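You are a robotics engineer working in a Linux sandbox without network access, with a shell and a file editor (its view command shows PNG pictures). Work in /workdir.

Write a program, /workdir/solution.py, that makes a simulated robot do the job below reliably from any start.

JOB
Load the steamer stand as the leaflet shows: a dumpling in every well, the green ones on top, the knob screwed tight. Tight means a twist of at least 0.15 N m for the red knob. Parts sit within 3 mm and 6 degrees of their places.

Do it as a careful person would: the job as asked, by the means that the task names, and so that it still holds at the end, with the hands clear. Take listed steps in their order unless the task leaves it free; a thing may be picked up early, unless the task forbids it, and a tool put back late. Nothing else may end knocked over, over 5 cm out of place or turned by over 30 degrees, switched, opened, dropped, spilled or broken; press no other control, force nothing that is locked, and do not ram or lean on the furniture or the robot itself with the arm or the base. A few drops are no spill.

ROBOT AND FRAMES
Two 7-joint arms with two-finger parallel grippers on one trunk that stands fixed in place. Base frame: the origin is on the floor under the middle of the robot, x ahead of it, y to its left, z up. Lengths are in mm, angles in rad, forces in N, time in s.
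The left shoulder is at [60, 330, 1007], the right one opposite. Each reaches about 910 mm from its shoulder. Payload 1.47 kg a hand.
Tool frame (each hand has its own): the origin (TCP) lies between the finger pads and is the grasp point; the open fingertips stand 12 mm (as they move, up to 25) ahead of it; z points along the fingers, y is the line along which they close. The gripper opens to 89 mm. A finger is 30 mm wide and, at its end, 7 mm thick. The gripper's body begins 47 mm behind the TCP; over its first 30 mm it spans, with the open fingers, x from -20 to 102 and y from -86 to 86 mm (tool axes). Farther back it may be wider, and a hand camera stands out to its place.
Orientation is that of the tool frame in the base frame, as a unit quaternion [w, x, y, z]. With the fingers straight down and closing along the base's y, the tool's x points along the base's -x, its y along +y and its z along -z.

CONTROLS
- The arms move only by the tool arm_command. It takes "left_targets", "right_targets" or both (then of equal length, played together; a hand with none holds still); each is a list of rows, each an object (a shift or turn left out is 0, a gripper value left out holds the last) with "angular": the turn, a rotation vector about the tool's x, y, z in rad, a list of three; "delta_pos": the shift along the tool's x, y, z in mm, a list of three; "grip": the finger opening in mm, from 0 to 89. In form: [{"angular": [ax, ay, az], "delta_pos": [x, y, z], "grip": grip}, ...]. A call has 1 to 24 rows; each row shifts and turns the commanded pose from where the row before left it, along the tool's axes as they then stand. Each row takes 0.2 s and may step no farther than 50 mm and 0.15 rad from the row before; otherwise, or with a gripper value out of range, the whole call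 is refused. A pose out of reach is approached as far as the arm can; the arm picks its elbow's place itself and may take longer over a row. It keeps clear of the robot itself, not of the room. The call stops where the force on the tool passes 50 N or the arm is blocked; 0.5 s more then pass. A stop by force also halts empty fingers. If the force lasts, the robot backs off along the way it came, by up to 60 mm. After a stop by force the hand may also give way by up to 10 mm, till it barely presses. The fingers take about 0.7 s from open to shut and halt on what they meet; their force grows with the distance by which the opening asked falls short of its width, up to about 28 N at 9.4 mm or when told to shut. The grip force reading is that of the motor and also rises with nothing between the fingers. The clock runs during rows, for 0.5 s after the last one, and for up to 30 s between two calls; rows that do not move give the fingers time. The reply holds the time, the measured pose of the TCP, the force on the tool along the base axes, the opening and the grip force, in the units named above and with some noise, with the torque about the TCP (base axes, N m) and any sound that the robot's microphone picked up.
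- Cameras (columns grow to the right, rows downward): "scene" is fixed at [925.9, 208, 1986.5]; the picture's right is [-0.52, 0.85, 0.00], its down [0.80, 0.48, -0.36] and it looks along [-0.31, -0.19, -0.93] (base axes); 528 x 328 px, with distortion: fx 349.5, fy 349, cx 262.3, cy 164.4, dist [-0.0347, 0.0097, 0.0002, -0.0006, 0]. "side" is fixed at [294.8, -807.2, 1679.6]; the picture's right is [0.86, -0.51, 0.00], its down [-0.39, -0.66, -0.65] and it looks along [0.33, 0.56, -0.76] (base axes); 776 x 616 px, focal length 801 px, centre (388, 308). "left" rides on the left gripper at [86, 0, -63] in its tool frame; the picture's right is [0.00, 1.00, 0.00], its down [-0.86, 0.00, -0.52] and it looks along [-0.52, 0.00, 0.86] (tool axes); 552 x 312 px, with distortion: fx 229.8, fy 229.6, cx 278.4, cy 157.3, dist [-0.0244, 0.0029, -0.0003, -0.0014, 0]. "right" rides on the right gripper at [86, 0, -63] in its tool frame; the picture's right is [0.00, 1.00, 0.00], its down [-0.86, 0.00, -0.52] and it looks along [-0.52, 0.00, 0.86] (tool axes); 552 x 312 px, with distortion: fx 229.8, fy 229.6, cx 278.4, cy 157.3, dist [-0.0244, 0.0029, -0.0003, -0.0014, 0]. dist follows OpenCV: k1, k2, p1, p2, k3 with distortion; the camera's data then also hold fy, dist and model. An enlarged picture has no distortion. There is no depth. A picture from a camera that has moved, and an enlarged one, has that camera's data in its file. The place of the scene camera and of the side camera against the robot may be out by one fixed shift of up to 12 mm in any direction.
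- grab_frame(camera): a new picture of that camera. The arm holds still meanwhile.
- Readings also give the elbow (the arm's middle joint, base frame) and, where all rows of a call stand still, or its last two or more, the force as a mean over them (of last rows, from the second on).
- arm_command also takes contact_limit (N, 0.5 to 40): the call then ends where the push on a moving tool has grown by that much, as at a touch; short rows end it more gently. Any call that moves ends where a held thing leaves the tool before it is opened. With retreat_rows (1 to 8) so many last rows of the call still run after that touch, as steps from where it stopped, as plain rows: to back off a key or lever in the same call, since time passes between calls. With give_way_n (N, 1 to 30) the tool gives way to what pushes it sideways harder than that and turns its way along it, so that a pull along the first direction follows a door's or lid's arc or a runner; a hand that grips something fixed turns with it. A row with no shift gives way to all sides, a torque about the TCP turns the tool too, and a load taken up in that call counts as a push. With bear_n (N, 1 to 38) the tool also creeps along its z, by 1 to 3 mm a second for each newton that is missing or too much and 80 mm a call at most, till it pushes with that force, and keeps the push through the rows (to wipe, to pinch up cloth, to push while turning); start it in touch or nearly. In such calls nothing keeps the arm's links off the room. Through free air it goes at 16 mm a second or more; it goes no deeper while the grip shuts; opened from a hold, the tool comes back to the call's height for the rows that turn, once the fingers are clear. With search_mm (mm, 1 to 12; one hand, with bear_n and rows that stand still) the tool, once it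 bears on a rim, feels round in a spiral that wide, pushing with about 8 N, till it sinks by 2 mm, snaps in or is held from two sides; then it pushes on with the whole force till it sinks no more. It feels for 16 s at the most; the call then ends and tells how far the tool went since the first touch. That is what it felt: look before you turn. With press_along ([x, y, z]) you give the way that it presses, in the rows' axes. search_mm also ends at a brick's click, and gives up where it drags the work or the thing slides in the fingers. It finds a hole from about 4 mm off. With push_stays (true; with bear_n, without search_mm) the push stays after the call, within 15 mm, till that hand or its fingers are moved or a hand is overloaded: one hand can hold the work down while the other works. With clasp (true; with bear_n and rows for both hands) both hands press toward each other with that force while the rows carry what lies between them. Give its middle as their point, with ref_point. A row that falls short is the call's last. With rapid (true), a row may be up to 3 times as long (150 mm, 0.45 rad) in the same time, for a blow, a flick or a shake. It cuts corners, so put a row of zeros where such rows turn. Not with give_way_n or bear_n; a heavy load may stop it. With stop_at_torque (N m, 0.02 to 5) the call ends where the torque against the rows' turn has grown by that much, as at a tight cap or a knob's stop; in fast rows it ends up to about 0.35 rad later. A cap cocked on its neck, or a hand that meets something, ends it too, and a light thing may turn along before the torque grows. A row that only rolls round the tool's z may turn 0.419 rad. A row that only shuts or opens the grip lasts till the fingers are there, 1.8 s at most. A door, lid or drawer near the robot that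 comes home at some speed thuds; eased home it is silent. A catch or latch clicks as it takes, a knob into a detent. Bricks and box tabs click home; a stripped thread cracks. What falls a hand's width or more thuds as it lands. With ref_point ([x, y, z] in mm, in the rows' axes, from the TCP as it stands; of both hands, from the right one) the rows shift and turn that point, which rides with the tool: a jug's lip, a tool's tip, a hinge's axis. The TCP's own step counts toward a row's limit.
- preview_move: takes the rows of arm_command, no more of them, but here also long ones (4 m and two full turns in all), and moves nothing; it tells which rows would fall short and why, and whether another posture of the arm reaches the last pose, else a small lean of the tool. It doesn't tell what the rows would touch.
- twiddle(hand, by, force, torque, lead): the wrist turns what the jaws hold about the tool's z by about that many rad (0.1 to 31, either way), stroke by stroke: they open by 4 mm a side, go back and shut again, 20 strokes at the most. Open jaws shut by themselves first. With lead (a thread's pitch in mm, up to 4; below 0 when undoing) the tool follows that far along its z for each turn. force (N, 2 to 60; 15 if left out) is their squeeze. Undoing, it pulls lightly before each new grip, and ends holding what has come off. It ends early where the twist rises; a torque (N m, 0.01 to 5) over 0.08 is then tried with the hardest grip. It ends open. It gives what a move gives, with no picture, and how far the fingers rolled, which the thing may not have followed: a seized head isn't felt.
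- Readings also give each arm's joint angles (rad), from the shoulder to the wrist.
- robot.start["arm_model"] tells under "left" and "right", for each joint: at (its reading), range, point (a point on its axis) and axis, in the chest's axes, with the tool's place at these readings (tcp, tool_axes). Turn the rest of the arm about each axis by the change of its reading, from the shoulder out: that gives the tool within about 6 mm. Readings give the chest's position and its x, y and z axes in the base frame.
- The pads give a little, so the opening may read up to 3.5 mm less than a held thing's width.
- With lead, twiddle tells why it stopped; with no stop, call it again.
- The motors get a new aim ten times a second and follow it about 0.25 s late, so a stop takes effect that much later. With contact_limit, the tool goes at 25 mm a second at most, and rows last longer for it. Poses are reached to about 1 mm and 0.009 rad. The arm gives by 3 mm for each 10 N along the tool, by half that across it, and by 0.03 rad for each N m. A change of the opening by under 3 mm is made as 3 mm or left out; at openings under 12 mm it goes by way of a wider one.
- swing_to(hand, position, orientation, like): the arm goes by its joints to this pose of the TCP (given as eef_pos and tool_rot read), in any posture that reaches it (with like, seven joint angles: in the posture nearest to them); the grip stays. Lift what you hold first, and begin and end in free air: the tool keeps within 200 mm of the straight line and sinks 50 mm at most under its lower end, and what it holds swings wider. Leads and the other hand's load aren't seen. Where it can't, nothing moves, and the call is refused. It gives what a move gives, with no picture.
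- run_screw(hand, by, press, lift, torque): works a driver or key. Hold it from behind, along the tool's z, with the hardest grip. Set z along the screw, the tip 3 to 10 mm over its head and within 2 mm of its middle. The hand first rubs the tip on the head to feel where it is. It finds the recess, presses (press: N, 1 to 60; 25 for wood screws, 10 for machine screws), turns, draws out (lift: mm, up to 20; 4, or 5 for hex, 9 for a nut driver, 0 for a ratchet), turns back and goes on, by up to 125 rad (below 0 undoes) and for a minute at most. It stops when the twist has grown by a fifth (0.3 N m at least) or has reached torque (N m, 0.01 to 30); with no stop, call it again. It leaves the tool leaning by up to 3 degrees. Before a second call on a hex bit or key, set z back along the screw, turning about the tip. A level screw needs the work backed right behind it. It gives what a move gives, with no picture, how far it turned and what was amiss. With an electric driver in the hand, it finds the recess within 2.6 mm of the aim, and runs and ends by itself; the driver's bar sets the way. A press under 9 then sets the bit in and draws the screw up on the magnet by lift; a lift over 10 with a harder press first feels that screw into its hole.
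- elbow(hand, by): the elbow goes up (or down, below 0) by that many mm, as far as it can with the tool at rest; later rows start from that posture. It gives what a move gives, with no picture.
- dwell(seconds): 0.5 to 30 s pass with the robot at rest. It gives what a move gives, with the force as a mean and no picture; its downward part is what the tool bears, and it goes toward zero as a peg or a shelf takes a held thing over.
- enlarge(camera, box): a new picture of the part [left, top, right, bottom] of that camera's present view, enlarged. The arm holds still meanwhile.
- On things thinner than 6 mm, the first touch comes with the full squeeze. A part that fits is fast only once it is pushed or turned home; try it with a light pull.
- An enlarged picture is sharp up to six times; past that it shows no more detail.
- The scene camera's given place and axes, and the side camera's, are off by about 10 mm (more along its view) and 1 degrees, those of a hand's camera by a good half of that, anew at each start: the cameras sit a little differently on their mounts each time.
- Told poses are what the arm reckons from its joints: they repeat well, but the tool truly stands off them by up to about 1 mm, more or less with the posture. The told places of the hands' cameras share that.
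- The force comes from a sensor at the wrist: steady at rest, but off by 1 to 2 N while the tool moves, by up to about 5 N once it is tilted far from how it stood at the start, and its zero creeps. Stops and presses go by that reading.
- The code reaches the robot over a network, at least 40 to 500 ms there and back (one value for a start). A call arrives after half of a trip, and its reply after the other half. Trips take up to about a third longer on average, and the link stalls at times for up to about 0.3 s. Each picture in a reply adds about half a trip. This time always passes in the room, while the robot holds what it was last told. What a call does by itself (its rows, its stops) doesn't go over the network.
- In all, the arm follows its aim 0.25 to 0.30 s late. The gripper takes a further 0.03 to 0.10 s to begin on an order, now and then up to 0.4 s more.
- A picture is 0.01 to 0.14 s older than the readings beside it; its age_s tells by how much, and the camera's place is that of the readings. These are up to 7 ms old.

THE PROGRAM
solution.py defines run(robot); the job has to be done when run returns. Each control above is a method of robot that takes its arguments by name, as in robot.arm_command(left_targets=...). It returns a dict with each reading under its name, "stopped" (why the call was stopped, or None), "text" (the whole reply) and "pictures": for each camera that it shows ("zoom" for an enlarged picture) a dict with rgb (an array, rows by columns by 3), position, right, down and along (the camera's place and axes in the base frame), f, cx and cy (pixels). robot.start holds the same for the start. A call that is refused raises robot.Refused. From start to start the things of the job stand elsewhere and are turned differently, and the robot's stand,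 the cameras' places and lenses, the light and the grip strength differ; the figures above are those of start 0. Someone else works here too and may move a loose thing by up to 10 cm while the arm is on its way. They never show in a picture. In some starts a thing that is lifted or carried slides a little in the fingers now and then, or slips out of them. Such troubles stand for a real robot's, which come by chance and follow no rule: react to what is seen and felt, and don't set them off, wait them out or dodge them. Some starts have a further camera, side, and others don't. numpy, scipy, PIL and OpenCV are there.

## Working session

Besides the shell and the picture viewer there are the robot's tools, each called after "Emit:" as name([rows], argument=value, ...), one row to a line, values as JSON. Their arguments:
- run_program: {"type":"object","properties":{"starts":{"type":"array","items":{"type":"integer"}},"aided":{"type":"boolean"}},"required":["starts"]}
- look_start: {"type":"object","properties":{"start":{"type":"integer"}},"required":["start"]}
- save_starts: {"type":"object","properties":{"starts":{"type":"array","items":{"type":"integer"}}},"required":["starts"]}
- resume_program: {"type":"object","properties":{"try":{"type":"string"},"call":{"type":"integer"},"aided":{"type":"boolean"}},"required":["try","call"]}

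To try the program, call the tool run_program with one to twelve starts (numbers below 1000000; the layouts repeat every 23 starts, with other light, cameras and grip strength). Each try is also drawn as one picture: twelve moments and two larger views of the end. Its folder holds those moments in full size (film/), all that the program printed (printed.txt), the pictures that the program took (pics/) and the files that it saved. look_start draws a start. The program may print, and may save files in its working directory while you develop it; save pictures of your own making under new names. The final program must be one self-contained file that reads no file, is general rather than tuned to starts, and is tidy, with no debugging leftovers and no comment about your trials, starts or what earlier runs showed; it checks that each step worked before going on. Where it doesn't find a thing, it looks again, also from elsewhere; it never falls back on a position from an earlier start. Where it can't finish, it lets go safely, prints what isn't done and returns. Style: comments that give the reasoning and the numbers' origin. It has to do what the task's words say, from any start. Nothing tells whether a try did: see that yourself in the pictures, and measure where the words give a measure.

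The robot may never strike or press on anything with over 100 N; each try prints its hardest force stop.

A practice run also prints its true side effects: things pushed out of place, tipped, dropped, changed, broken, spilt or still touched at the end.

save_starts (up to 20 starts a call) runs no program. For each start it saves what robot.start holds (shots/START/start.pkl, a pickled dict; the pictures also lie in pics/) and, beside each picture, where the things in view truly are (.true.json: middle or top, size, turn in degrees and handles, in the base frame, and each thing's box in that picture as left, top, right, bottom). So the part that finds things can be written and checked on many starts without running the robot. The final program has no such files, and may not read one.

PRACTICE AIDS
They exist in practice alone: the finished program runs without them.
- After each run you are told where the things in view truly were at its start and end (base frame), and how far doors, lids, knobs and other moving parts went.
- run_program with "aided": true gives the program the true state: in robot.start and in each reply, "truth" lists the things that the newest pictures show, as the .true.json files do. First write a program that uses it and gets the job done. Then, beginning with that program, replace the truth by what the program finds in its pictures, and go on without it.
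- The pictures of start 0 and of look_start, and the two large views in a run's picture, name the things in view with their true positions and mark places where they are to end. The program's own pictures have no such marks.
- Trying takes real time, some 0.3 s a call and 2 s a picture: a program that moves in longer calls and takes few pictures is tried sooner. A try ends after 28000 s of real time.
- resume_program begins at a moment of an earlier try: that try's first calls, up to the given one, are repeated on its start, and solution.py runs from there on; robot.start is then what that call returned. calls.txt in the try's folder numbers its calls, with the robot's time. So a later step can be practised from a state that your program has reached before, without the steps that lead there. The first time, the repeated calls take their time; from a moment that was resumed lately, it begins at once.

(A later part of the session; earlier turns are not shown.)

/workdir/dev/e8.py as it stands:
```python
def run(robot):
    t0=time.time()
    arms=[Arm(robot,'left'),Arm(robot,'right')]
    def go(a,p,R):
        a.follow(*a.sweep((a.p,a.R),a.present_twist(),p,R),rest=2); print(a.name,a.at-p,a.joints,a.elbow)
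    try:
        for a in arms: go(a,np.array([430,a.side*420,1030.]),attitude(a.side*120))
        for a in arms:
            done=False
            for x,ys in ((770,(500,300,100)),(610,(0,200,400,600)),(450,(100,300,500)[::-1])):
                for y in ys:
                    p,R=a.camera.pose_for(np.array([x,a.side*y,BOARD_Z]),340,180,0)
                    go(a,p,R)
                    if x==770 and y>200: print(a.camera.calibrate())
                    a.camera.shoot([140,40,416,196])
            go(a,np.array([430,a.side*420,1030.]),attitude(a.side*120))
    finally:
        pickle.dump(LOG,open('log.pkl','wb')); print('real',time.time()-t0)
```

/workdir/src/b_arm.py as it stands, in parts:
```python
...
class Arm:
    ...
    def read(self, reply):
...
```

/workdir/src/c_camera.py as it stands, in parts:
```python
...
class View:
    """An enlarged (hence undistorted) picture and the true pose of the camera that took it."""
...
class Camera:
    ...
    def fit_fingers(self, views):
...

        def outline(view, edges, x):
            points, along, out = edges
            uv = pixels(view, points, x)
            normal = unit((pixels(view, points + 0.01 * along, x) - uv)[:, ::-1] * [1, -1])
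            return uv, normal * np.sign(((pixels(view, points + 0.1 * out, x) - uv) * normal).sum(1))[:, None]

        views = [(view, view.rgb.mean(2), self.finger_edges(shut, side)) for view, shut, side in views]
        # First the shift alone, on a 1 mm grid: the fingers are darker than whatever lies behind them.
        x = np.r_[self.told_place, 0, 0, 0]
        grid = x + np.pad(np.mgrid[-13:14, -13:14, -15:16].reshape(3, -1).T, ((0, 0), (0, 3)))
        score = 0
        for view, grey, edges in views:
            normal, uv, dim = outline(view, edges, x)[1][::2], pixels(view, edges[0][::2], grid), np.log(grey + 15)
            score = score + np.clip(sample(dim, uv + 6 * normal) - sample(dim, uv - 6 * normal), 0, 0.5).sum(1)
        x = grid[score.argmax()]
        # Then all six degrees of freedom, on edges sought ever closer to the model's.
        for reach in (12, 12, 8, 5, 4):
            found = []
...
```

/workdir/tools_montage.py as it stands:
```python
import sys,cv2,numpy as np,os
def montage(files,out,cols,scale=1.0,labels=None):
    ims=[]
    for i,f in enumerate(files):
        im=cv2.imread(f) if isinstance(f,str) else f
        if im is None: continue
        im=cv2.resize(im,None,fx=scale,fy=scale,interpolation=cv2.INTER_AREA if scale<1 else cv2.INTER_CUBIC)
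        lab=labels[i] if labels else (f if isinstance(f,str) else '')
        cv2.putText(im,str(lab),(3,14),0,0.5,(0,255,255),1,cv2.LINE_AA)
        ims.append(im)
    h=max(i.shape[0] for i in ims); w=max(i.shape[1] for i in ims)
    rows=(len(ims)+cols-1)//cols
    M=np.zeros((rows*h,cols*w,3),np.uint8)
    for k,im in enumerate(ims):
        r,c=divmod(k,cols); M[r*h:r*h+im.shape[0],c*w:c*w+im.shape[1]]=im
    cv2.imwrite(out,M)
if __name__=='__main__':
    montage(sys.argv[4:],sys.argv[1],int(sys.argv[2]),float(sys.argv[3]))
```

Emit:
run_program(starts=[1,4,8,10])

```text
start 1: the program ran to its end; ended at 86 s after 64 calls; force stops 0; side effects: none; picture: runs/014_start1/film.png
truly, at the start (base frame, mm): steamer stand middle [578.0, 90.0, 853.0], turned -90.0 degrees; short spacer middle [453.0, 41.0, 780.0], turned -97.0 degrees; steamer plate middle [624.0, 622.0, 777.0], turned -29.0 degrees; wheat dumpling middle [693.0, -170.0, 779.0], turned 88.0 degrees; wheat dumpling middle [559.0, -241.0, 783.0], turned 71.0 degrees; wheat dumpling middle [473.0, 102.0, 783.0], turned 32.0 degrees; wheat dumpling middle [647.0, -347.0, 783.0], turned -16.0 degrees; long spacer middle [577.0, -184.0, 788.0], turned 46.0 degrees; steamer plate middle [516.0, 402.0, 777.0], turned -70.0 degrees; wheat dumpling middle [557.0, -308.0, 783.0], turned 71.0 degrees; wheat dumpling middle [491.0, -215.0, 783.0], turned 178.0 degrees; wheat dumpling middle [629.0, -237.0, 783.0], turned -145.0 degrees; wheat dumpling middle [559.0, -96.0, 783.0], turned -101.0 degrees; long spacer middle [603.0, -20.0, 788.0], turned -90.0 degrees; steamer plate middle [600.0, 254.0, 777.0], turned -50.0 degrees; spinach dumpling middle [534.0, -427.0, 774.0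], turned 57.0 degrees
truly, at the end (base frame, mm): steamer stand middle [578.0, 90.0, 853.0], turned -90.0 degrees; short spacer middle [453.0, 41.0, 780.0], turned -97.0 degrees; steamer plate middle [624.0, 622.0, 777.0], turned -29.0 degrees; wheat dumpling middle [693.0, -170.0, 779.0], turned 88.0 degrees; wheat dumpling middle [559.0, -241.0, 783.0], turned 71.0 degrees; wheat dumpling middle [473.0, 102.0, 783.0], turned 32.0 degrees; wheat dumpling middle [647.0, -347.0, 783.0], turned -16.0 degrees; long spacer middle [577.0, -184.0, 788.0], turned 46.0 degrees; steamer plate middle [516.0, 402.0, 777.0], turned -70.0 degrees; wheat dumpling middle [557.0, -308.0, 783.0], turned 71.0 degrees; wheat dumpling middle [491.0, -215.0, 783.0], turned 178.0 degrees; wheat dumpling middle [629.0, -237.0, 783.0], turned -145.0 degrees; wheat dumpling middle [559.0, -96.0, 783.0], turned -101.0 degrees; long spacer middle [603.0, -20.0, 788.0], turned -90.0 degrees; steamer plate middle [600.0, 254.0, 777.0], turned -50.0 degrees; spinach dumpling middle [534.0, -427.0, 774.0], turned 57.0 degrees
.7  355.  1299. ]
right [-0.2 -0.3  0. ] [ 0.36 -0.38 -0.51  2.19 -0.19  1.3  -1.12] [   6.  -377.  1296.1]
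left [-0.16  0.   -0.34] [ 0.02  0.41 -0.35  1.61  0.46  0.67 -0.57] [ 221.9  345.8 1256.9]
calib left [ 3.21 -0.29  2.29] [ 0.09  0.27 -0.74] 134 138 [ 86.29  -0.36 -63.25]
True
left [-0.23 -0.64  0.07] [ 0.39  0.3  -0.38  1.77  0.15  0.55 -0.05] [ 191.  297. 1272.]
calib left [3.48 0.15 2.51] [ 0.12  0.15 -0.7 ] 132 133 [ 86.15  -0.71 -63.28]
True
left [ 0.1  -0.41  0.17] [ 0.72  0.47 -0.43  1.54 -0.01  0.65  0.39] [ 205.   231.1 1247. ]
left [ 0.2  -0.21 -0.23] [ 1.11  0.15 -0.47  1.92 -0.41  0.68  0.92] [ 122.   258.9 1289.1]
left [-0.2  -0.11 -0.43] [ 0.99 -0.22 -0.68  2.29 -0.56  0.56  0.69] [  73.7  368.8 1302.1]
left [-0.8  -0.41 -0.93] [ 0.9  -0.42 -1.02  2.34 -0.55  0.53  0.24] [  36.   433.  1285.1]
left [-0.3  -0.51 -1.03] [ 1.13 -0.55 -1.54  2.06 -0.48  0.64 -0.23] [  41.9  490.1 1257.1]
left [ 0.2  -0.11 -1.33] [ 0.33 -0.95 -0.82  2.65 -0.64  0.78 -0.05] [-134.1  436.9 1206.1]
left [-0.2  -0.41 -0.93] [ 0.43 -0.92 -0.3   2.81 -0.5   0.74  0.47] [-117.9  429.  1224. ]
left [-0.4  -0.41 -0.83] [ 0.56 -0.51  0.15  2.56 -0.42  0.7   0.97] [ -26.8  375.  1288. ]
left [-0.6  0.2 -0.6] [ 0.77 -0.53 -0.82  2.18 -0.38  1.36 -0.93] [   1.9  439.  1277.9]
right [ 0.44  0.3  -0.24] [ 0.19  0.45 -0.57  1.6   0.61  0.7  -0.65] [ 228.  -325.8 1251.7]
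calib right [-3.21  4.82  0.66] [-0.45 -0.22  0.09] 148 153 [ 85.9   -0.15 -63.27]
True
right [ 0.21 -0.56  0.06] [ 0.63  0.38 -0.65  1.71  0.35  0.59 -0.16] [ 198.9 -268.9 1262.9]
calib right [-2.87  4.58  0.92] [-0.45 -0.4   0.1 ] 143 149 [ 85.75   0.09 -63.26]
True
right [-0.18  0.15 -0.47] [ 0.87  0.56 -0.64  1.48  0.2   0.69  0.27] [ 205.8 -203.9 1233.1]
right [-0.18  0.25 -0.37] [ 1.48  0.26 -0.89  1.88 -0.2   0.66  0.79] [ 109.9 -226.9 1282. ]
right [ 0.32 -0.45 -0.27] [ 1.38 -0.27 -1.04  2.23 -0.69  0.62  0.79] [  95. -389. 1297.]
right [-0.28  0.15 -0.47] [ 1.17 -0.58 -1.2   2.28 -0.83  0.66  0.45] [  48.8 -482.2 1263.1]
right [ 0.32 -0.05 -0.07] [ 1.2  -0.78 -1.49  2.01 -0.81  0.77 -0.  ] [  35.9 -538.1 1218. ]
right [-0.18 -0.25 -0.27] [ 0.52 -1.07 -0.91  2.61 -0.84  0.89  0.13] [-128.9 -486.  1176.1]
right [-0.28  0.55 -0.77] [ 0.66 -0.93 -0.46  2.75 -0.72  0.82  0.65] [ -89.  -474.  1220.9]
right [-0.08  0.35 -0.47] [ 0.82 -0.45 -0.09  2.5  -0.59  0.76  1.09] [   7.9 -393.  1292.9]
right [ 0.4 -0.3 -0.2] [ 1.02 -0.69 -0.96  2.15 -0.55  1.45 -0.78] [  11.  -492.  1251.8]
real 78.3115508556366

start 4: the program ran to its end; ended at 90 s after 64 calls; force stops 0; side effects: none; picture: runs/014_start4/film.png
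truly, at the start (base frame, mm): steamer stand middle [678.0, 40.0, 853.0], turned -90.0 degrees; short spacer middle [570.0, 128.0, 780.0], turned 157.0 degrees; steamer plate middle [673.0, 587.0, 777.0], turned 150.0 degrees; wheat dumpling middle [573.0, -135.0, 783.0], turned -103.0 degrees; wheat dumpling middle [659.0, -291.0, 783.0], turned 71.0 degrees; wheat dumpling middle [550.0, -58.0, 783.0], turned -153.0 degrees; wheat dumpling middle [695.0, -479.0, 774.0], turned 16.0 degrees; long spacer middle [551.0, 25.0, 788.0], turned -97.0 degrees; steamer plate middle [616.0, 352.0, 777.0], turned -70.0 degrees; wheat dumpling middle [608.0, -79.0, 783.0], turned 87.0 degrees; wheat dumpling middle [727.0, -216.0, 783.0], turned 164.0 degrees; wheat dumpling middle [598.0, -439.0, 779.0], turned 148.0 degrees; wheat dumpling middle [668.0, -138.0, 783.0], turned 164.0 degrees; long spacer middle [607.0, -204.0, 788.0], turned -145.0 degrees; steamer plate middle [700.0, 204.0, 777.0], turned -50.0 degrees; spinach dumpling middle [731.0, -151.0, 783.0], turned 42.0 degrees
truly, at the end (base frame, mm): steamer stand middle [678.0, 40.0, 853.0], turned -90.0 degrees; short spacer middle [570.0, 128.0, 780.0], turned 157.0 degrees; steamer plate middle [673.0, 587.0, 777.0], turned 150.0 degrees; wheat dumpling middle [573.0, -135.0, 783.0], turned -103.0 degrees; wheat dumpling middle [659.0, -291.0, 783.0], turned 71.0 degrees; wheat dumpling middle [550.0, -58.0, 783.0], turned -153.0 degrees; wheat dumpling middle [695.0, -479.0, 774.0], turned 16.0 degrees; long spacer middle [551.0, 25.0, 788.0], turned -97.0 degrees; steamer plate middle [616.0, 352.0, 777.0], turned -70.0 degrees; wheat dumpling middle [608.0, -79.0, 783.0], turned 87.0 degrees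; wheat dumpling middle [727.0, -216.0, 783.0], turned 164.0 degrees; wheat dumpling middle [598.0, -439.0, 779.0], turned 148.0 degrees; wheat dumpling middle [668.0, -138.0, 783.0], turned 164.0 degrees; long spacer middle [607.0, -204.0, 788.0], turned -145.0 degrees; steamer plate middle [700.0, 204.0, 777.0], turned -50.0 degrees; spinach dumpling middle [731.0, -151.0, 783.0], turned 42.0 degrees
   8.1  357.9 1299.1]
right [ 0.2 -0.5 -0.7] [ 0.72 -0.5  -0.78  2.18 -0.35  1.34 -0.97] [   2.9 -429.  1282.2]
left [-0.36  0.3  -0.54] [ 0.04  0.41 -0.38  1.61  0.47  0.67 -0.57] [ 221.9  344.  1257.1]
calib left [0.97 0.4  6.83] [-0.21  0.35  0.25] 116 128 [ 86.08  -0.79 -63.35]
False
left [-0.27  0.5  -0.3 ] [ 0.46  0.3  -0.45  1.76  0.18  0.56 -0.07] [ 188.8  292.1 1272.1]
calib left [1.07 0.02 7.1 ] [-0.24  0.17  0.24] 110 116 [ 86.17  -0.44 -63.29]
False
left [-0.38  0.25 -0.09] [ 0.73  0.46 -0.44  1.54 -0.01  0.67  0.39] [ 204.   231.1 1248.2]
left [ 0.22  0.05 -0.09] [ 1.17  0.15 -0.53  1.91 -0.38  0.7   0.91] [ 120.   258.1 1290.1]
left [-0.08 -0.15 -0.19] [ 1.03 -0.24 -0.71  2.28 -0.57  0.58  0.7 ] [  74.   372.9 1300.9]
left [-0.48  0.45 -0.39] [ 0.93 -0.45 -1.03  2.33 -0.58  0.56  0.26] [  34.2  440.2 1281.9]
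left [-0.98  0.65 -0.49] [ 1.12 -0.6  -1.51  2.05 -0.55  0.68 -0.18] [  37.   499.  1251.1]
left [-0.98 -0.65 -0.39] [ 0.36 -0.98 -0.82  2.63 -0.66  0.82 -0.01] [-137.   444.1 1199.1]
left [-0.48 -0.85 -0.09] [ 0.45 -0.93 -0.3   2.79 -0.51  0.77  0.49] [-117.9  434.1 1222. ]
left [-0.78 -0.75 -0.29] [ 0.58 -0.51  0.14  2.54 -0.42  0.73  0.98] [ -26.   376.9 1288.1]
left [-1.1 -0.4  0.3] [ 0.8  -0.55 -0.84  2.18 -0.41  1.37 -0.92] [   3.2  444.9 1275.9]
right [ 0.24  0.7  -0.34] [ 0.41  0.54 -0.88  1.58  0.82  0.79 -0.76] [ 241.1 -296.  1240.9]
calib right [-14.18  -1.63   7.83] [0.17 0.19 0.21] 139 148 [ 87.41  -0.17 -62.72]
True
right [ 0.52 -0.16  0.25] [ 0.87  0.51 -1.01  1.66  0.64  0.7  -0.35] [ 201.9 -230.1 1248.8]
calib right [-13.63  -1.83   7.76] [0.2  0.17 0.2 ] 142 147 [ 86.97   0.04 -62.65]
True
right [-0.42  0.21 -0.28] [ 1.09  0.69 -1.01  1.45  0.56  0.78  0.05] [ 195. -166. 1215.]
right [-0.42 -0.09 -0.18] [ 1.85  0.55 -1.4   1.87  0.36  0.71  0.39] [  65. -162. 1253.]
right [-0.02  0.41 -0.38] [ 2.25  0.37 -2.03  2.25  0.37  0.55  0.01] [  44.9 -235.9 1289.1]
right [0.28 0.01 0.32] [ 2.22  0.26 -2.42  2.28  0.49  0.56 -0.52] [  65.1 -279.1 1300.1]
right [ 0.78 -0.09 -0.28] [ 2.01 -0.06 -2.56  2.    0.41  0.66 -0.83] [ 111.8 -373.  1297. ]
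right [ 0.68 -0.79  0.02] [ 2.11  0.66 -2.76  2.57  0.76  0.88 -1.08] [   4.1 -198.  1268. ]
right [-0.02  0.21 -0.38] [ 2.37  1.12 -2.46  2.7   0.9   1.   -0.59] [ -93.9 -135.1 1171.1]
right [ 0.38  0.21 -0.48] [ 2.46  1.24 -2.12  2.44  1.    1.1  -0.11] [-121.  -125.9 1128. ]
right [ 0.5 -0.5  0.1] [ 2.18  0.41 -2.53  2.19  0.24  1.31 -1.51] [  40.1 -248.1 1292. ]
real 83.0273323059082

start 8: the program ran to its end; ended at 70 s after 64 calls; force stops 0; side effects: none; picture: runs/014_start8/film.png
truly, at the start (base frame, mm): steamer stand middle [628.0, -60.0, 853.0], turned -90.0 degrees; short spacer middle [494.0, -191.0, 780.0], turned 178.0 degrees; steamer plate middle [603.0, 461.0, 777.0], turned -23.0 degrees; wheat dumpling middle [639.0, -184.0, 783.0], turned -6.0 degrees; wheat dumpling middle [568.0, -164.0, 783.0], turned -175.0 degrees; wheat dumpling middle [543.0, -230.0, 783.0], turned 91.0 degrees; wheat dumpling middle [679.0, -295.0, 783.0], turned 50.0 degrees; long spacer middle [766.0, -144.0, 769.0], turned 97.0 degrees; steamer plate middle [566.0, 252.0, 777.0], turned -70.0 degrees; wheat dumpling middle [710.0, -503.0, 783.0], turned -50.0 degrees; wheat dumpling middle [540.0, -320.0, 783.0], turned -154.0 degrees; wheat dumpling middle [675.0, -399.0, 783.0], turned -171.0 degrees; wheat dumpling middle [609.0, -246.0, 783.0], turned -101.0 degrees; long spacer middle [495.0, -80.0, 788.0], turned -170.0 degrees; steamer plate middle [650.0, 104.0, 777.0], turned -50.0 degrees; spinach dumpling middle [536.0, -386.0, 783.0], turned -81.0 degrees
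truly, at the end (base frame, mm): steamer stand middle [628.0, -60.0, 853.0], turned -90.0 degrees; short spacer middle [494.0, -191.0, 780.0], turned 178.0 degrees; steamer plate middle [603.0, 461.0, 777.0], turned -23.0 degrees; wheat dumpling middle [639.0, -184.0, 783.0], turned -6.0 degrees; wheat dumpling middle [568.0, -164.0, 783.0], turned -175.0 degrees; wheat dumpling middle [543.0, -230.0, 783.0], turned 91.0 degrees; wheat dumpling middle [679.0, -295.0, 783.0], turned 50.0 degrees; long spacer middle [766.0, -144.0, 769.0], turned 97.0 degrees; steamer plate middle [566.0, 252.0, 777.0], turned -70.0 degrees; wheat dumpling middle [710.0, -503.0, 783.0], turned -50.0 degrees; wheat dumpling middle [540.0, -320.0, 783.0], turned -154.0 degrees; wheat dumpling middle [675.0, -399.0, 783.0], turned -171.0 degrees; wheat dumpling middle [609.0, -246.0, 783.0], turned -101.0 degrees; long spacer middle [495.0, -80.0, 788.0], turned -170.0 degrees; steamer plate middle [650.0, 104.0, 777.0], turned -50.0 degrees; spinach dumpling middle [536.0, -386.0, 783.0], turned -81.0 degrees
 6.   371.9 1297.1]
right [0.3 0.3 0.2] [ 0.74 -0.51 -0.8   2.18 -0.37  1.35 -0.95] [   4.  -432.  1280.9]
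left [ 0.24 -0.3  -0.24] [ 0.16  0.44 -0.54  1.6   0.58  0.69 -0.64] [ 227.1  330.1 1253.1]
calib left [ 3.69 -1.39 -5.28] [-0.41 -0.31 -0.74] 154 154 [ 86.49  -0.64 -63.26]
True
left [ 0.14 -0.14 -0.67] [ 0.55  0.36 -0.57  1.75  0.31  0.55 -0.15] [ 199.  278. 1265.]
calib left [ 3.54 -1.21 -4.94] [-0.39 -0.28 -0.73] 145 147 [ 86.34  -0.76 -63.24]
True
left [-0.2  -0.44  0.06] [ 0.85  0.53 -0.61  1.53  0.17  0.65  0.28] [ 204.1  210.1 1238. ]
left [-0.2   0.66 -0.24] [ 1.44  0.22 -0.85  1.93 -0.26  0.63  0.82] [ 112.  238. 1285.]
left [-0.3   0.06 -0.14] [ 1.32 -0.27 -1.    2.27 -0.69  0.59  0.78] [  90.1  389.7 1297. ]
left [ 0.1   0.26 -0.14] [ 1.14 -0.56 -1.21  2.3  -0.8   0.62  0.4 ] [  45.   478.  1264.9]
left [-0.   -0.04 -0.44] [ 1.2  -0.77 -1.52  2.02 -0.79  0.75 -0.02] [  35.1  536.9 1219.2]
left [-0.1   0.16 -0.54] [ 0.48 -1.05 -0.93  2.62 -0.83  0.86  0.09] [-132.2  478.  1179. ]
left [-0.5  -0.14 -0.24] [ 0.61 -0.94 -0.46  2.78 -0.7   0.79  0.61] [ -98.2  468.1 1218.2]
left [-0.4  -0.14  0.26] [ 0.78 -0.48 -0.07  2.54 -0.58  0.73  1.08] [  -0.9  395.  1291. ]
left [-0.4  0.4  0.2] [ 0.99 -0.68 -0.94  2.16 -0.54  1.44 -0.8 ] [   9.   486.2 1255.1]
right [ 0.14  0.2  -0.54] [ 0.41  0.55 -0.89  1.57  0.83  0.8  -0.77] [ 242.1 -294.  1239.9]
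calib right [-5.65 -1.3   8.95] [-0.33 -0.15 -0.21] 133 138 [ 85.73  -0.06 -63.56]
True
right [ 0.72 -0.07  0.06] [ 0.91  0.51 -1.03  1.68  0.65  0.69 -0.35] [ 198.8 -225.9 1249.1]
calib right [-5.61 -1.19  9.32] [-0.31 -0.34 -0.21] 130 136 [ 85.67  -0.14 -63.34]
True
right [-0.14 -0.09 -0.06] [ 1.12  0.71 -1.05  1.45  0.59  0.79  0.05] [ 193.  -159.9 1211.9]
right [ 0.56 -0.49  0.14] [ 1.87  0.58 -1.42  1.87  0.42  0.72  0.36] [  60.  -155.1 1247. ]
right [ 0.56  0.31 -0.36] [ 2.22  0.4  -2.    2.25  0.41  0.56 -0.01] [  42. -226. 1285.]
right [ 0.26 -0.09 -0.16] [ 2.23  0.27 -2.41  2.3   0.5   0.56 -0.52] [  63.1 -275.9 1300. ]
right [-0.14  0.31 -0.86] [ 1.95 -0.04 -2.5   2.03  0.41  0.65 -0.83] [ 108.9 -369.1 1297.8]
right [ 0.36  0.11 -0.46] [ 2.06  0.7  -2.71  2.59  0.8   0.91 -1.1 ] [   7.9 -185.1 1262.1]
right [ 0.06  0.21 -0.36] [ 2.34  1.17 -2.43  2.71  0.95  1.05 -0.61] [ -92.1 -123.  1158.1]
right [ 0.06  0.21 -0.66] [ 2.44  1.3  -2.11  2.44  1.05  1.14 -0.12] [-120.9 -119.  1112.1]
right [ 0.6  0.1 -0.2] [ 2.11  0.43 -2.48  2.19  0.27  1.32 -1.53] [  43.9 -240.1 1289.9]
real 66.20025134086609

start 10: the program ran to its end; ended at 71 s after 65 calls; force stops 0; side effects: none; picture: runs/014_start10/film.png
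truly, at the start (base frame, mm): steamer stand middle [678.0, 40.0, 853.0], turned -90.0 degrees; short spacer middle [558.0, 176.0, 780.0], turned 156.0 degrees; steamer plate middle [743.0, 565.0, 777.0], turned 47.0 degrees; wheat dumpling middle [730.0, -151.0, 783.0], turned 73.0 degrees; wheat dumpling middle [659.0, -291.0, 783.0], turned 71.0 degrees; wheat dumpling middle [587.0, -151.0, 783.0], turned 104.0 degrees; wheat dumpling middle [764.0, -258.0, 783.0], turned 31.0 degrees; long spacer middle [546.0, 20.0, 788.0], turned -152.0 degrees; steamer plate middle [616.0, 352.0, 777.0], turned -70.0 degrees; wheat dumpling middle [635.0, -369.0, 783.0], turned -139.0 degrees; wheat dumpling middle [648.0, -110.0, 783.0], turned -83.0 degrees; wheat dumpling middle [753.0, -331.0, 783.0], turned -23.0 degrees; wheat dumpling middle [562.0, -86.0, 783.0], turned -156.0 degrees; long spacer middle [571.0, -214.0, 788.0], turned 47.0 degrees; steamer plate middle [700.0, 204.0, 777.0], turned -50.0 degrees; spinach dumpling middle [556.0, -312.0, 783.0], turned 77.0 degrees
truly, at the end (base frame, mm): steamer stand middle [678.0, 40.0, 853.0], turned -90.0 degrees; short spacer middle [558.0, 176.0, 780.0], turned 156.0 degrees; steamer plate middle [743.0, 565.0, 777.0], turned 47.0 degrees; wheat dumpling middle [730.0, -151.0, 783.0], turned 73.0 degrees; wheat dumpling middle [659.0, -291.0, 783.0], turned 71.0 degrees; wheat dumpling middle [587.0, -151.0, 783.0], turned 104.0 degrees; wheat dumpling middle [764.0, -258.0, 783.0], turned 31.0 degrees; long spacer middle [546.0, 20.0, 788.0], turned -152.0 degrees; steamer plate middle [616.0, 352.0, 777.0], turned -70.0 degrees; wheat dumpling middle [635.0, -369.0, 783.0], turned -139.0 degrees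; wheat dumpling middle [648.0, -110.0, 783.0], turned -83.0 degrees; wheat dumpling middle [753.0, -331.0, 783.0], turned -23.0 degrees; wheat dumpling middle [562.0, -86.0, 783.0], turned -156.0 degrees; long spacer middle [571.0, -214.0, 788.0], turned 47.0 degrees; steamer plate middle [700.0, 204.0, 777.0], turned -50.0 degrees; spinach dumpling middle [556.0, -312.0, 783.0], turned 77.0 degrees
2  381.  1295. ]
right [ 0.5 -0.6  0.2] [ 0.6  -0.45 -0.7   2.18 -0.29  1.33 -1.02] [   4.9 -409.2 1289.1]
left [ 0.14 -0.3   0.06] [ 0.22  0.45 -0.61  1.59  0.62  0.71 -0.66] [ 230.  323. 1251.]
calib left [1.22 3.13 0.61] [-0.17 -0.25 -0.7 ] 143 149 [ 86.16  -0.73 -63.31]
True
left [-0.4  -0.11  0.16] [ 0.65  0.38 -0.69  1.74  0.38  0.58 -0.2 ] [ 196.   268.9 1264.1]
calib left [0.86 3.49 0.62] [-0.18 -0.09 -0.67] 148 152 [ 86.24  -1.07 -63.51]
True
left [-0.67  0.28  0.08] [ 0.93  0.55 -0.72  1.53  0.25  0.68  0.23] [ 198.9  202.  1237. ]
left [-0.27 -0.02  0.48] [ 1.57  0.24 -0.99  1.93 -0.2   0.65  0.78] [ 104.1  233.  1285.2]
left [-0.27  0.48  0.48] [ 1.42 -0.35 -1.08  2.25 -0.8   0.65  0.84] [  94.   413.1 1291. ]
left [-0.97 -0.02  0.18] [ 1.18 -0.67 -1.21  2.28 -0.92  0.71  0.48] [  42.1  503.  1248. ]
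left [-0.27 -0.12  0.28] [ 1.2  -0.87 -1.47  2.   -0.91  0.83  0.03] [  28.   555.1 1199.9]
left [-0.37 -0.12  0.48] [ 0.53 -1.13 -0.94  2.6  -0.89  0.94  0.13] [-134.9  493.9 1161. ]
left [-1.07 -0.12  0.48] [ 0.67 -0.99 -0.51  2.77 -0.76  0.85  0.65] [ -96.1  487.1 1206. ]
left [-0.67  0.08  0.68] [ 0.89 -0.51 -0.17  2.53 -0.63  0.78  1.11] [   6.   410.9 1288.2]
left [-0.5  0.7  0.4] [ 1.07 -0.74 -0.97  2.15 -0.6   1.48 -0.74] [  13.   505.9 1241.8]
right [ 0.54  0.8  -0.54] [ 0.31  0.49 -0.74  1.58  0.72  0.75 -0.7 ] [ 235.3 -310.  1246.9]
calib right [ 1.27 -3.88 -7.02] [-0.32 -0.03  0.63] 140 156 [ 85.58  -0.05 -63.18]
True
right [-0.24  0.16 -0.  ] [ 0.77  0.45 -0.85  1.72  0.54  0.61 -0.3 ] [ 201.9 -247.  1255.2]
calib right [ 0.91 -3.95 -6.7 ] [-0.31 -0.07  0.65] 134 152 [ 85.92   0.06 -63.32]
True
right [-0.1   0.69 -0.17] [ 1.02  0.63 -0.87  1.5   0.44  0.7   0.12] [ 198.3 -180.  1223.8]
right [-0.8  -0.41  0.43] [ 1.78  0.42 -1.26  1.93  0.14  0.63  0.54] [  81.  -188.9 1268.1]
right [-0.6  -0.11  0.13] [ 2.36  0.28 -2.11  2.3   0.21  0.47  0.12] [  52.2 -258.1 1295.8]
right [-0.1   0.29 -0.07] [ 2.37  0.22 -2.54  2.33  0.44  0.48 -0.49] [  65.9 -293.9 1302.2]
right [ 0.6  -0.41 -0.47] [ 2.08 -0.07 -2.63  2.04  0.43  0.61 -0.85] [ 115.1 -375.9 1295.9]
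right [ 0.4  -0.11  0.43] [ 2.13  0.65 -2.75  2.62  0.78  0.83 -1.11] [   4.  -202.  1269.9]
right [-0.4  -0.11  0.23] [ 2.4   1.11 -2.44  2.75  0.93  0.95 -0.6 ] [ -98.  -140.2 1172.9]
right [-0.8   0.19 -0.27] [ 2.5   1.23 -2.08  2.49  1.03  1.04 -0.1 ] [-127.1 -132.  1127.8]
right [ 0.3 -0.4 -0.2] [ 2.2   0.41 -2.55  2.19  0.24  1.31 -1.5 ] [  39.1 -250.9 1293. ]
real 65.95377683639526
```

```bash
cd /workdir && cat > dev/lib.py <<'E'
import sys,glob,json,pickle,types,os
sys.path.insert(0,'/workdir')
from tools_montage import montage
import numpy as np, cv2
def code():
    m=types.ModuleType('sol'); sys.modules['sol']=m
    src=''.join(open(f).read() for f in sorted(glob.glob('/workdir/src/*.py')))
    open('/workdir/tmp/all.py','w').write(src)
    exec(compile(src,'/workdir/tmp/all.py','exec'),m.__dict__); return m
S=code()
def rundir(r):
    return r if os.path.isdir(r) else glob.glob(f'/workdir/runs/{r}*')[0]
def load(r,only=None):
    "views of a run"
    d=rundir(r); L=pickle.load(open(d+'/log.pkl','rb')); files=sorted(glob.glob(d+'/pics/*_zoom.png'),key=lambda f:int(os.path.basename(f).split('_')[0])); V=[]
    for n,(e,f) in enumerate(zip([e[1] for e in L if e[0]=='pic'],files)):
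        if only is not None and n not in only: V.append(None); continue
        pic=json.load(open(f[:-3]+'json')); pic['rgb']=cv2.imread(f)[...,::-1].copy()
        cam=types.SimpleNamespace(told_place=e['told'],place=e['place'],axes=e['axes'],gain=e.get('gain',np.ones(3)))
        v=S.View(pic,cam,e['gap']); v.meta=e; v.n=n; V.append(v)
    return V,L
def bgr(v): return v.picture['rgb'][...,::-1].copy()
def truth(start):
    T={}
    for f in glob.glob(f'/workdir/shots/{start%23}/pics/*.true.json'):
        for t in json.load(open(f))['things']: T[t['name'],tuple(t['centre'])]=t
    return list(T.values())
E
python3 - <<'E'
import sys; sys.path.insert(0,'dev')
from lib import *
ims=[];lab=[]
for r in ('014_start4','014_start8','014_start10','014_start1'):
    V,L=load('runs/'+r); V=[v for v in V if v.meta['by'].endswith('run/shoot')]
    for i in (10,11,12,15): ims.append(bgr(V[i])); lab.append(f'{r} {i}')
montage(ims,'tmp/m1.png',4,.9,lab)
E
```

```text
Traceback (most recent call last):
  File "<stdin>", line 6, in <module>
IndexError: list index out of range
```

View /workdir/tmp/m1.png

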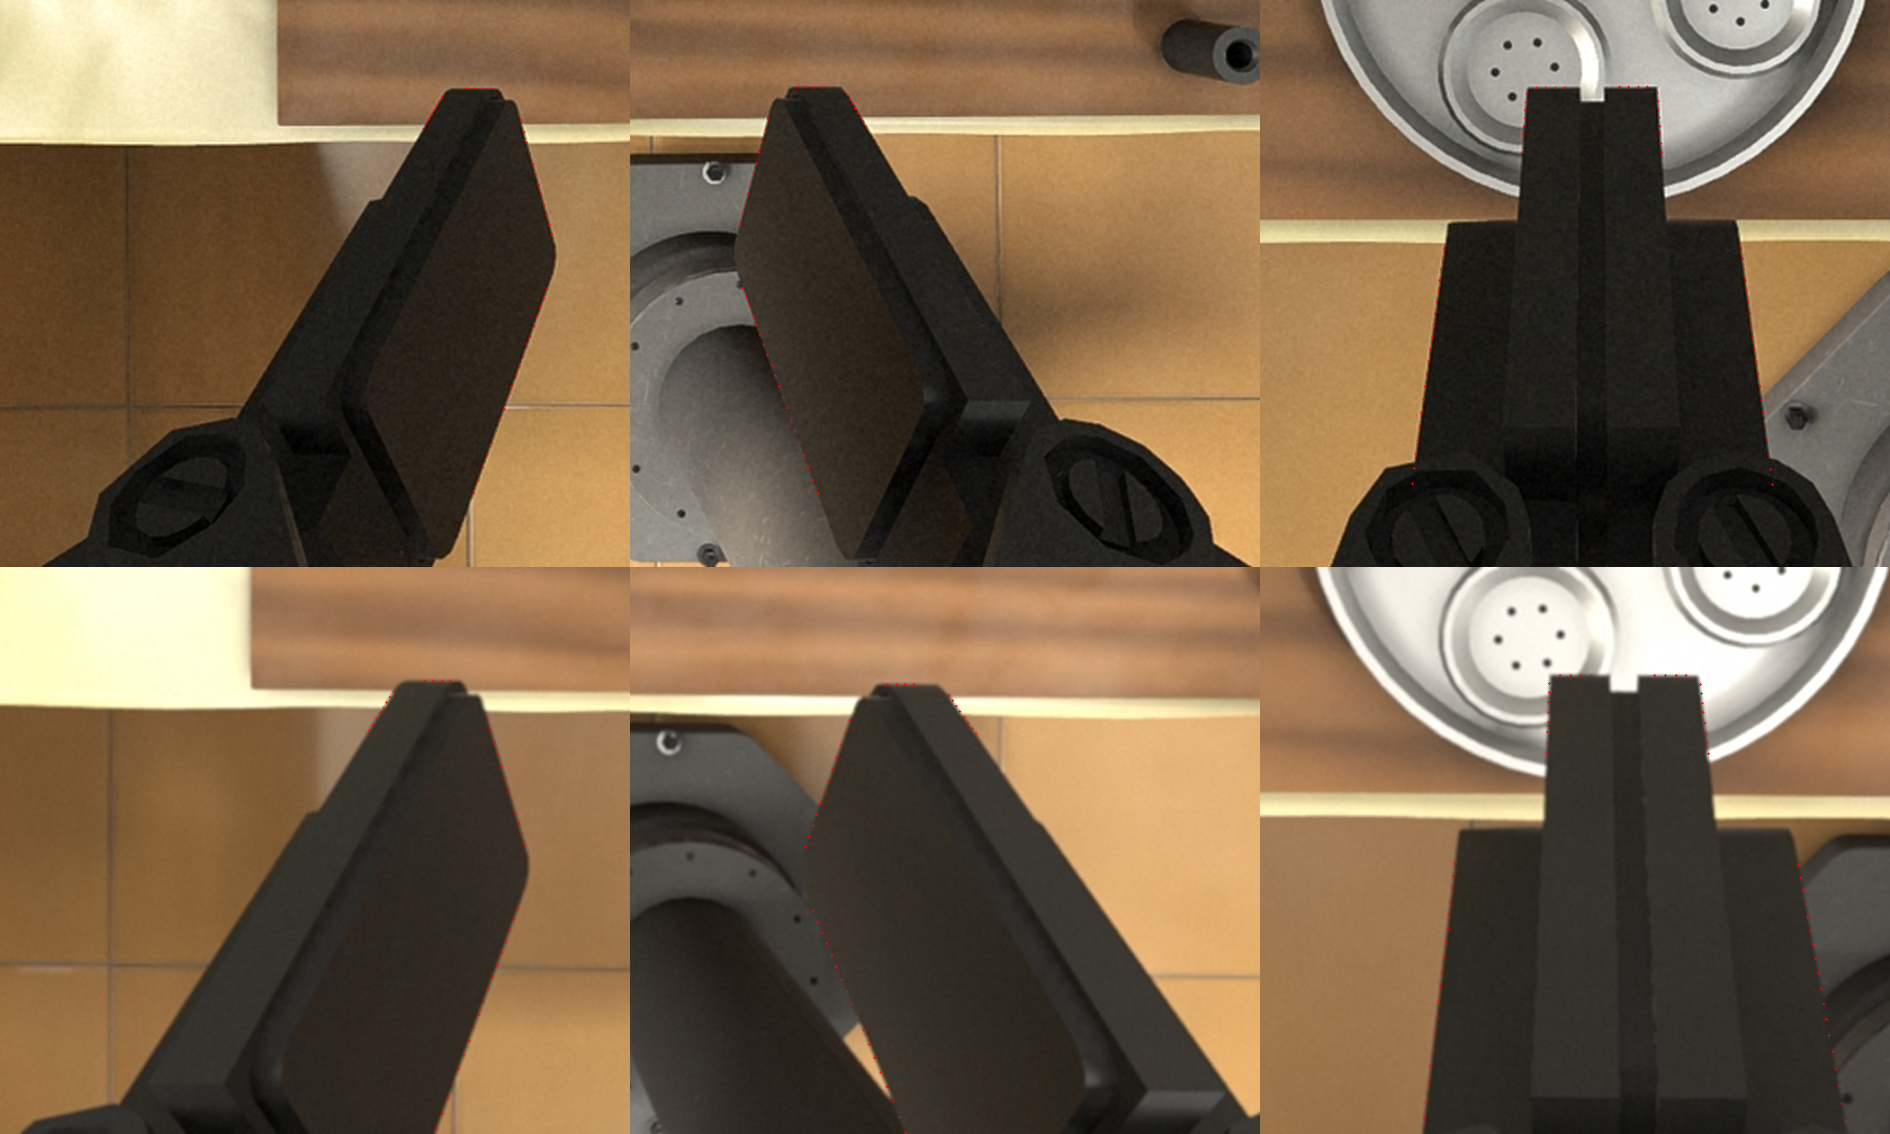

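```bash
cd /workdir && sed -i 's/; print(a.name,a.at-p,a.joints,a.elbow)//; s/print(a.camera.calibrate())/a.camera.calibrate()/; s/if x==770 and y>200/if x==770 and y==300/' dev/e8.py && sed -i 's/np.mgrid\[-13:14, -13:14, -15:16\]/np.mgrid[-18:19:1.2, -18:19:1.2, -18:19:1.2]/; s/on a 1 mm grid/on a grid/' src/c_camera.py && sed -i 's/for x,ys in ((770,(500,300,100))/for x,ys in ((770,(300,500,100))/' dev/e8.py && cat src/a_basics.py src/b_arm.py src/c_camera.py dev/e8.py > solution.py; python3 - <<'E'
import sys; sys.path.insert(0,'dev')
from lib import *
ims=[];lab=[]
for r in ('014_start4','014_start8','014_start10','014_start1'):
    V,L=load('runs/'+r); V=[v for v in V if v.meta['by'].endswith('/run')]
    for i in (10,11,12,15): ims.append(bgr(V[i])); lab.append(f'{r} {i}')
montage(ims,'tmp/m1.png',4,.9,lab)
E
```

```text
(no output)
```

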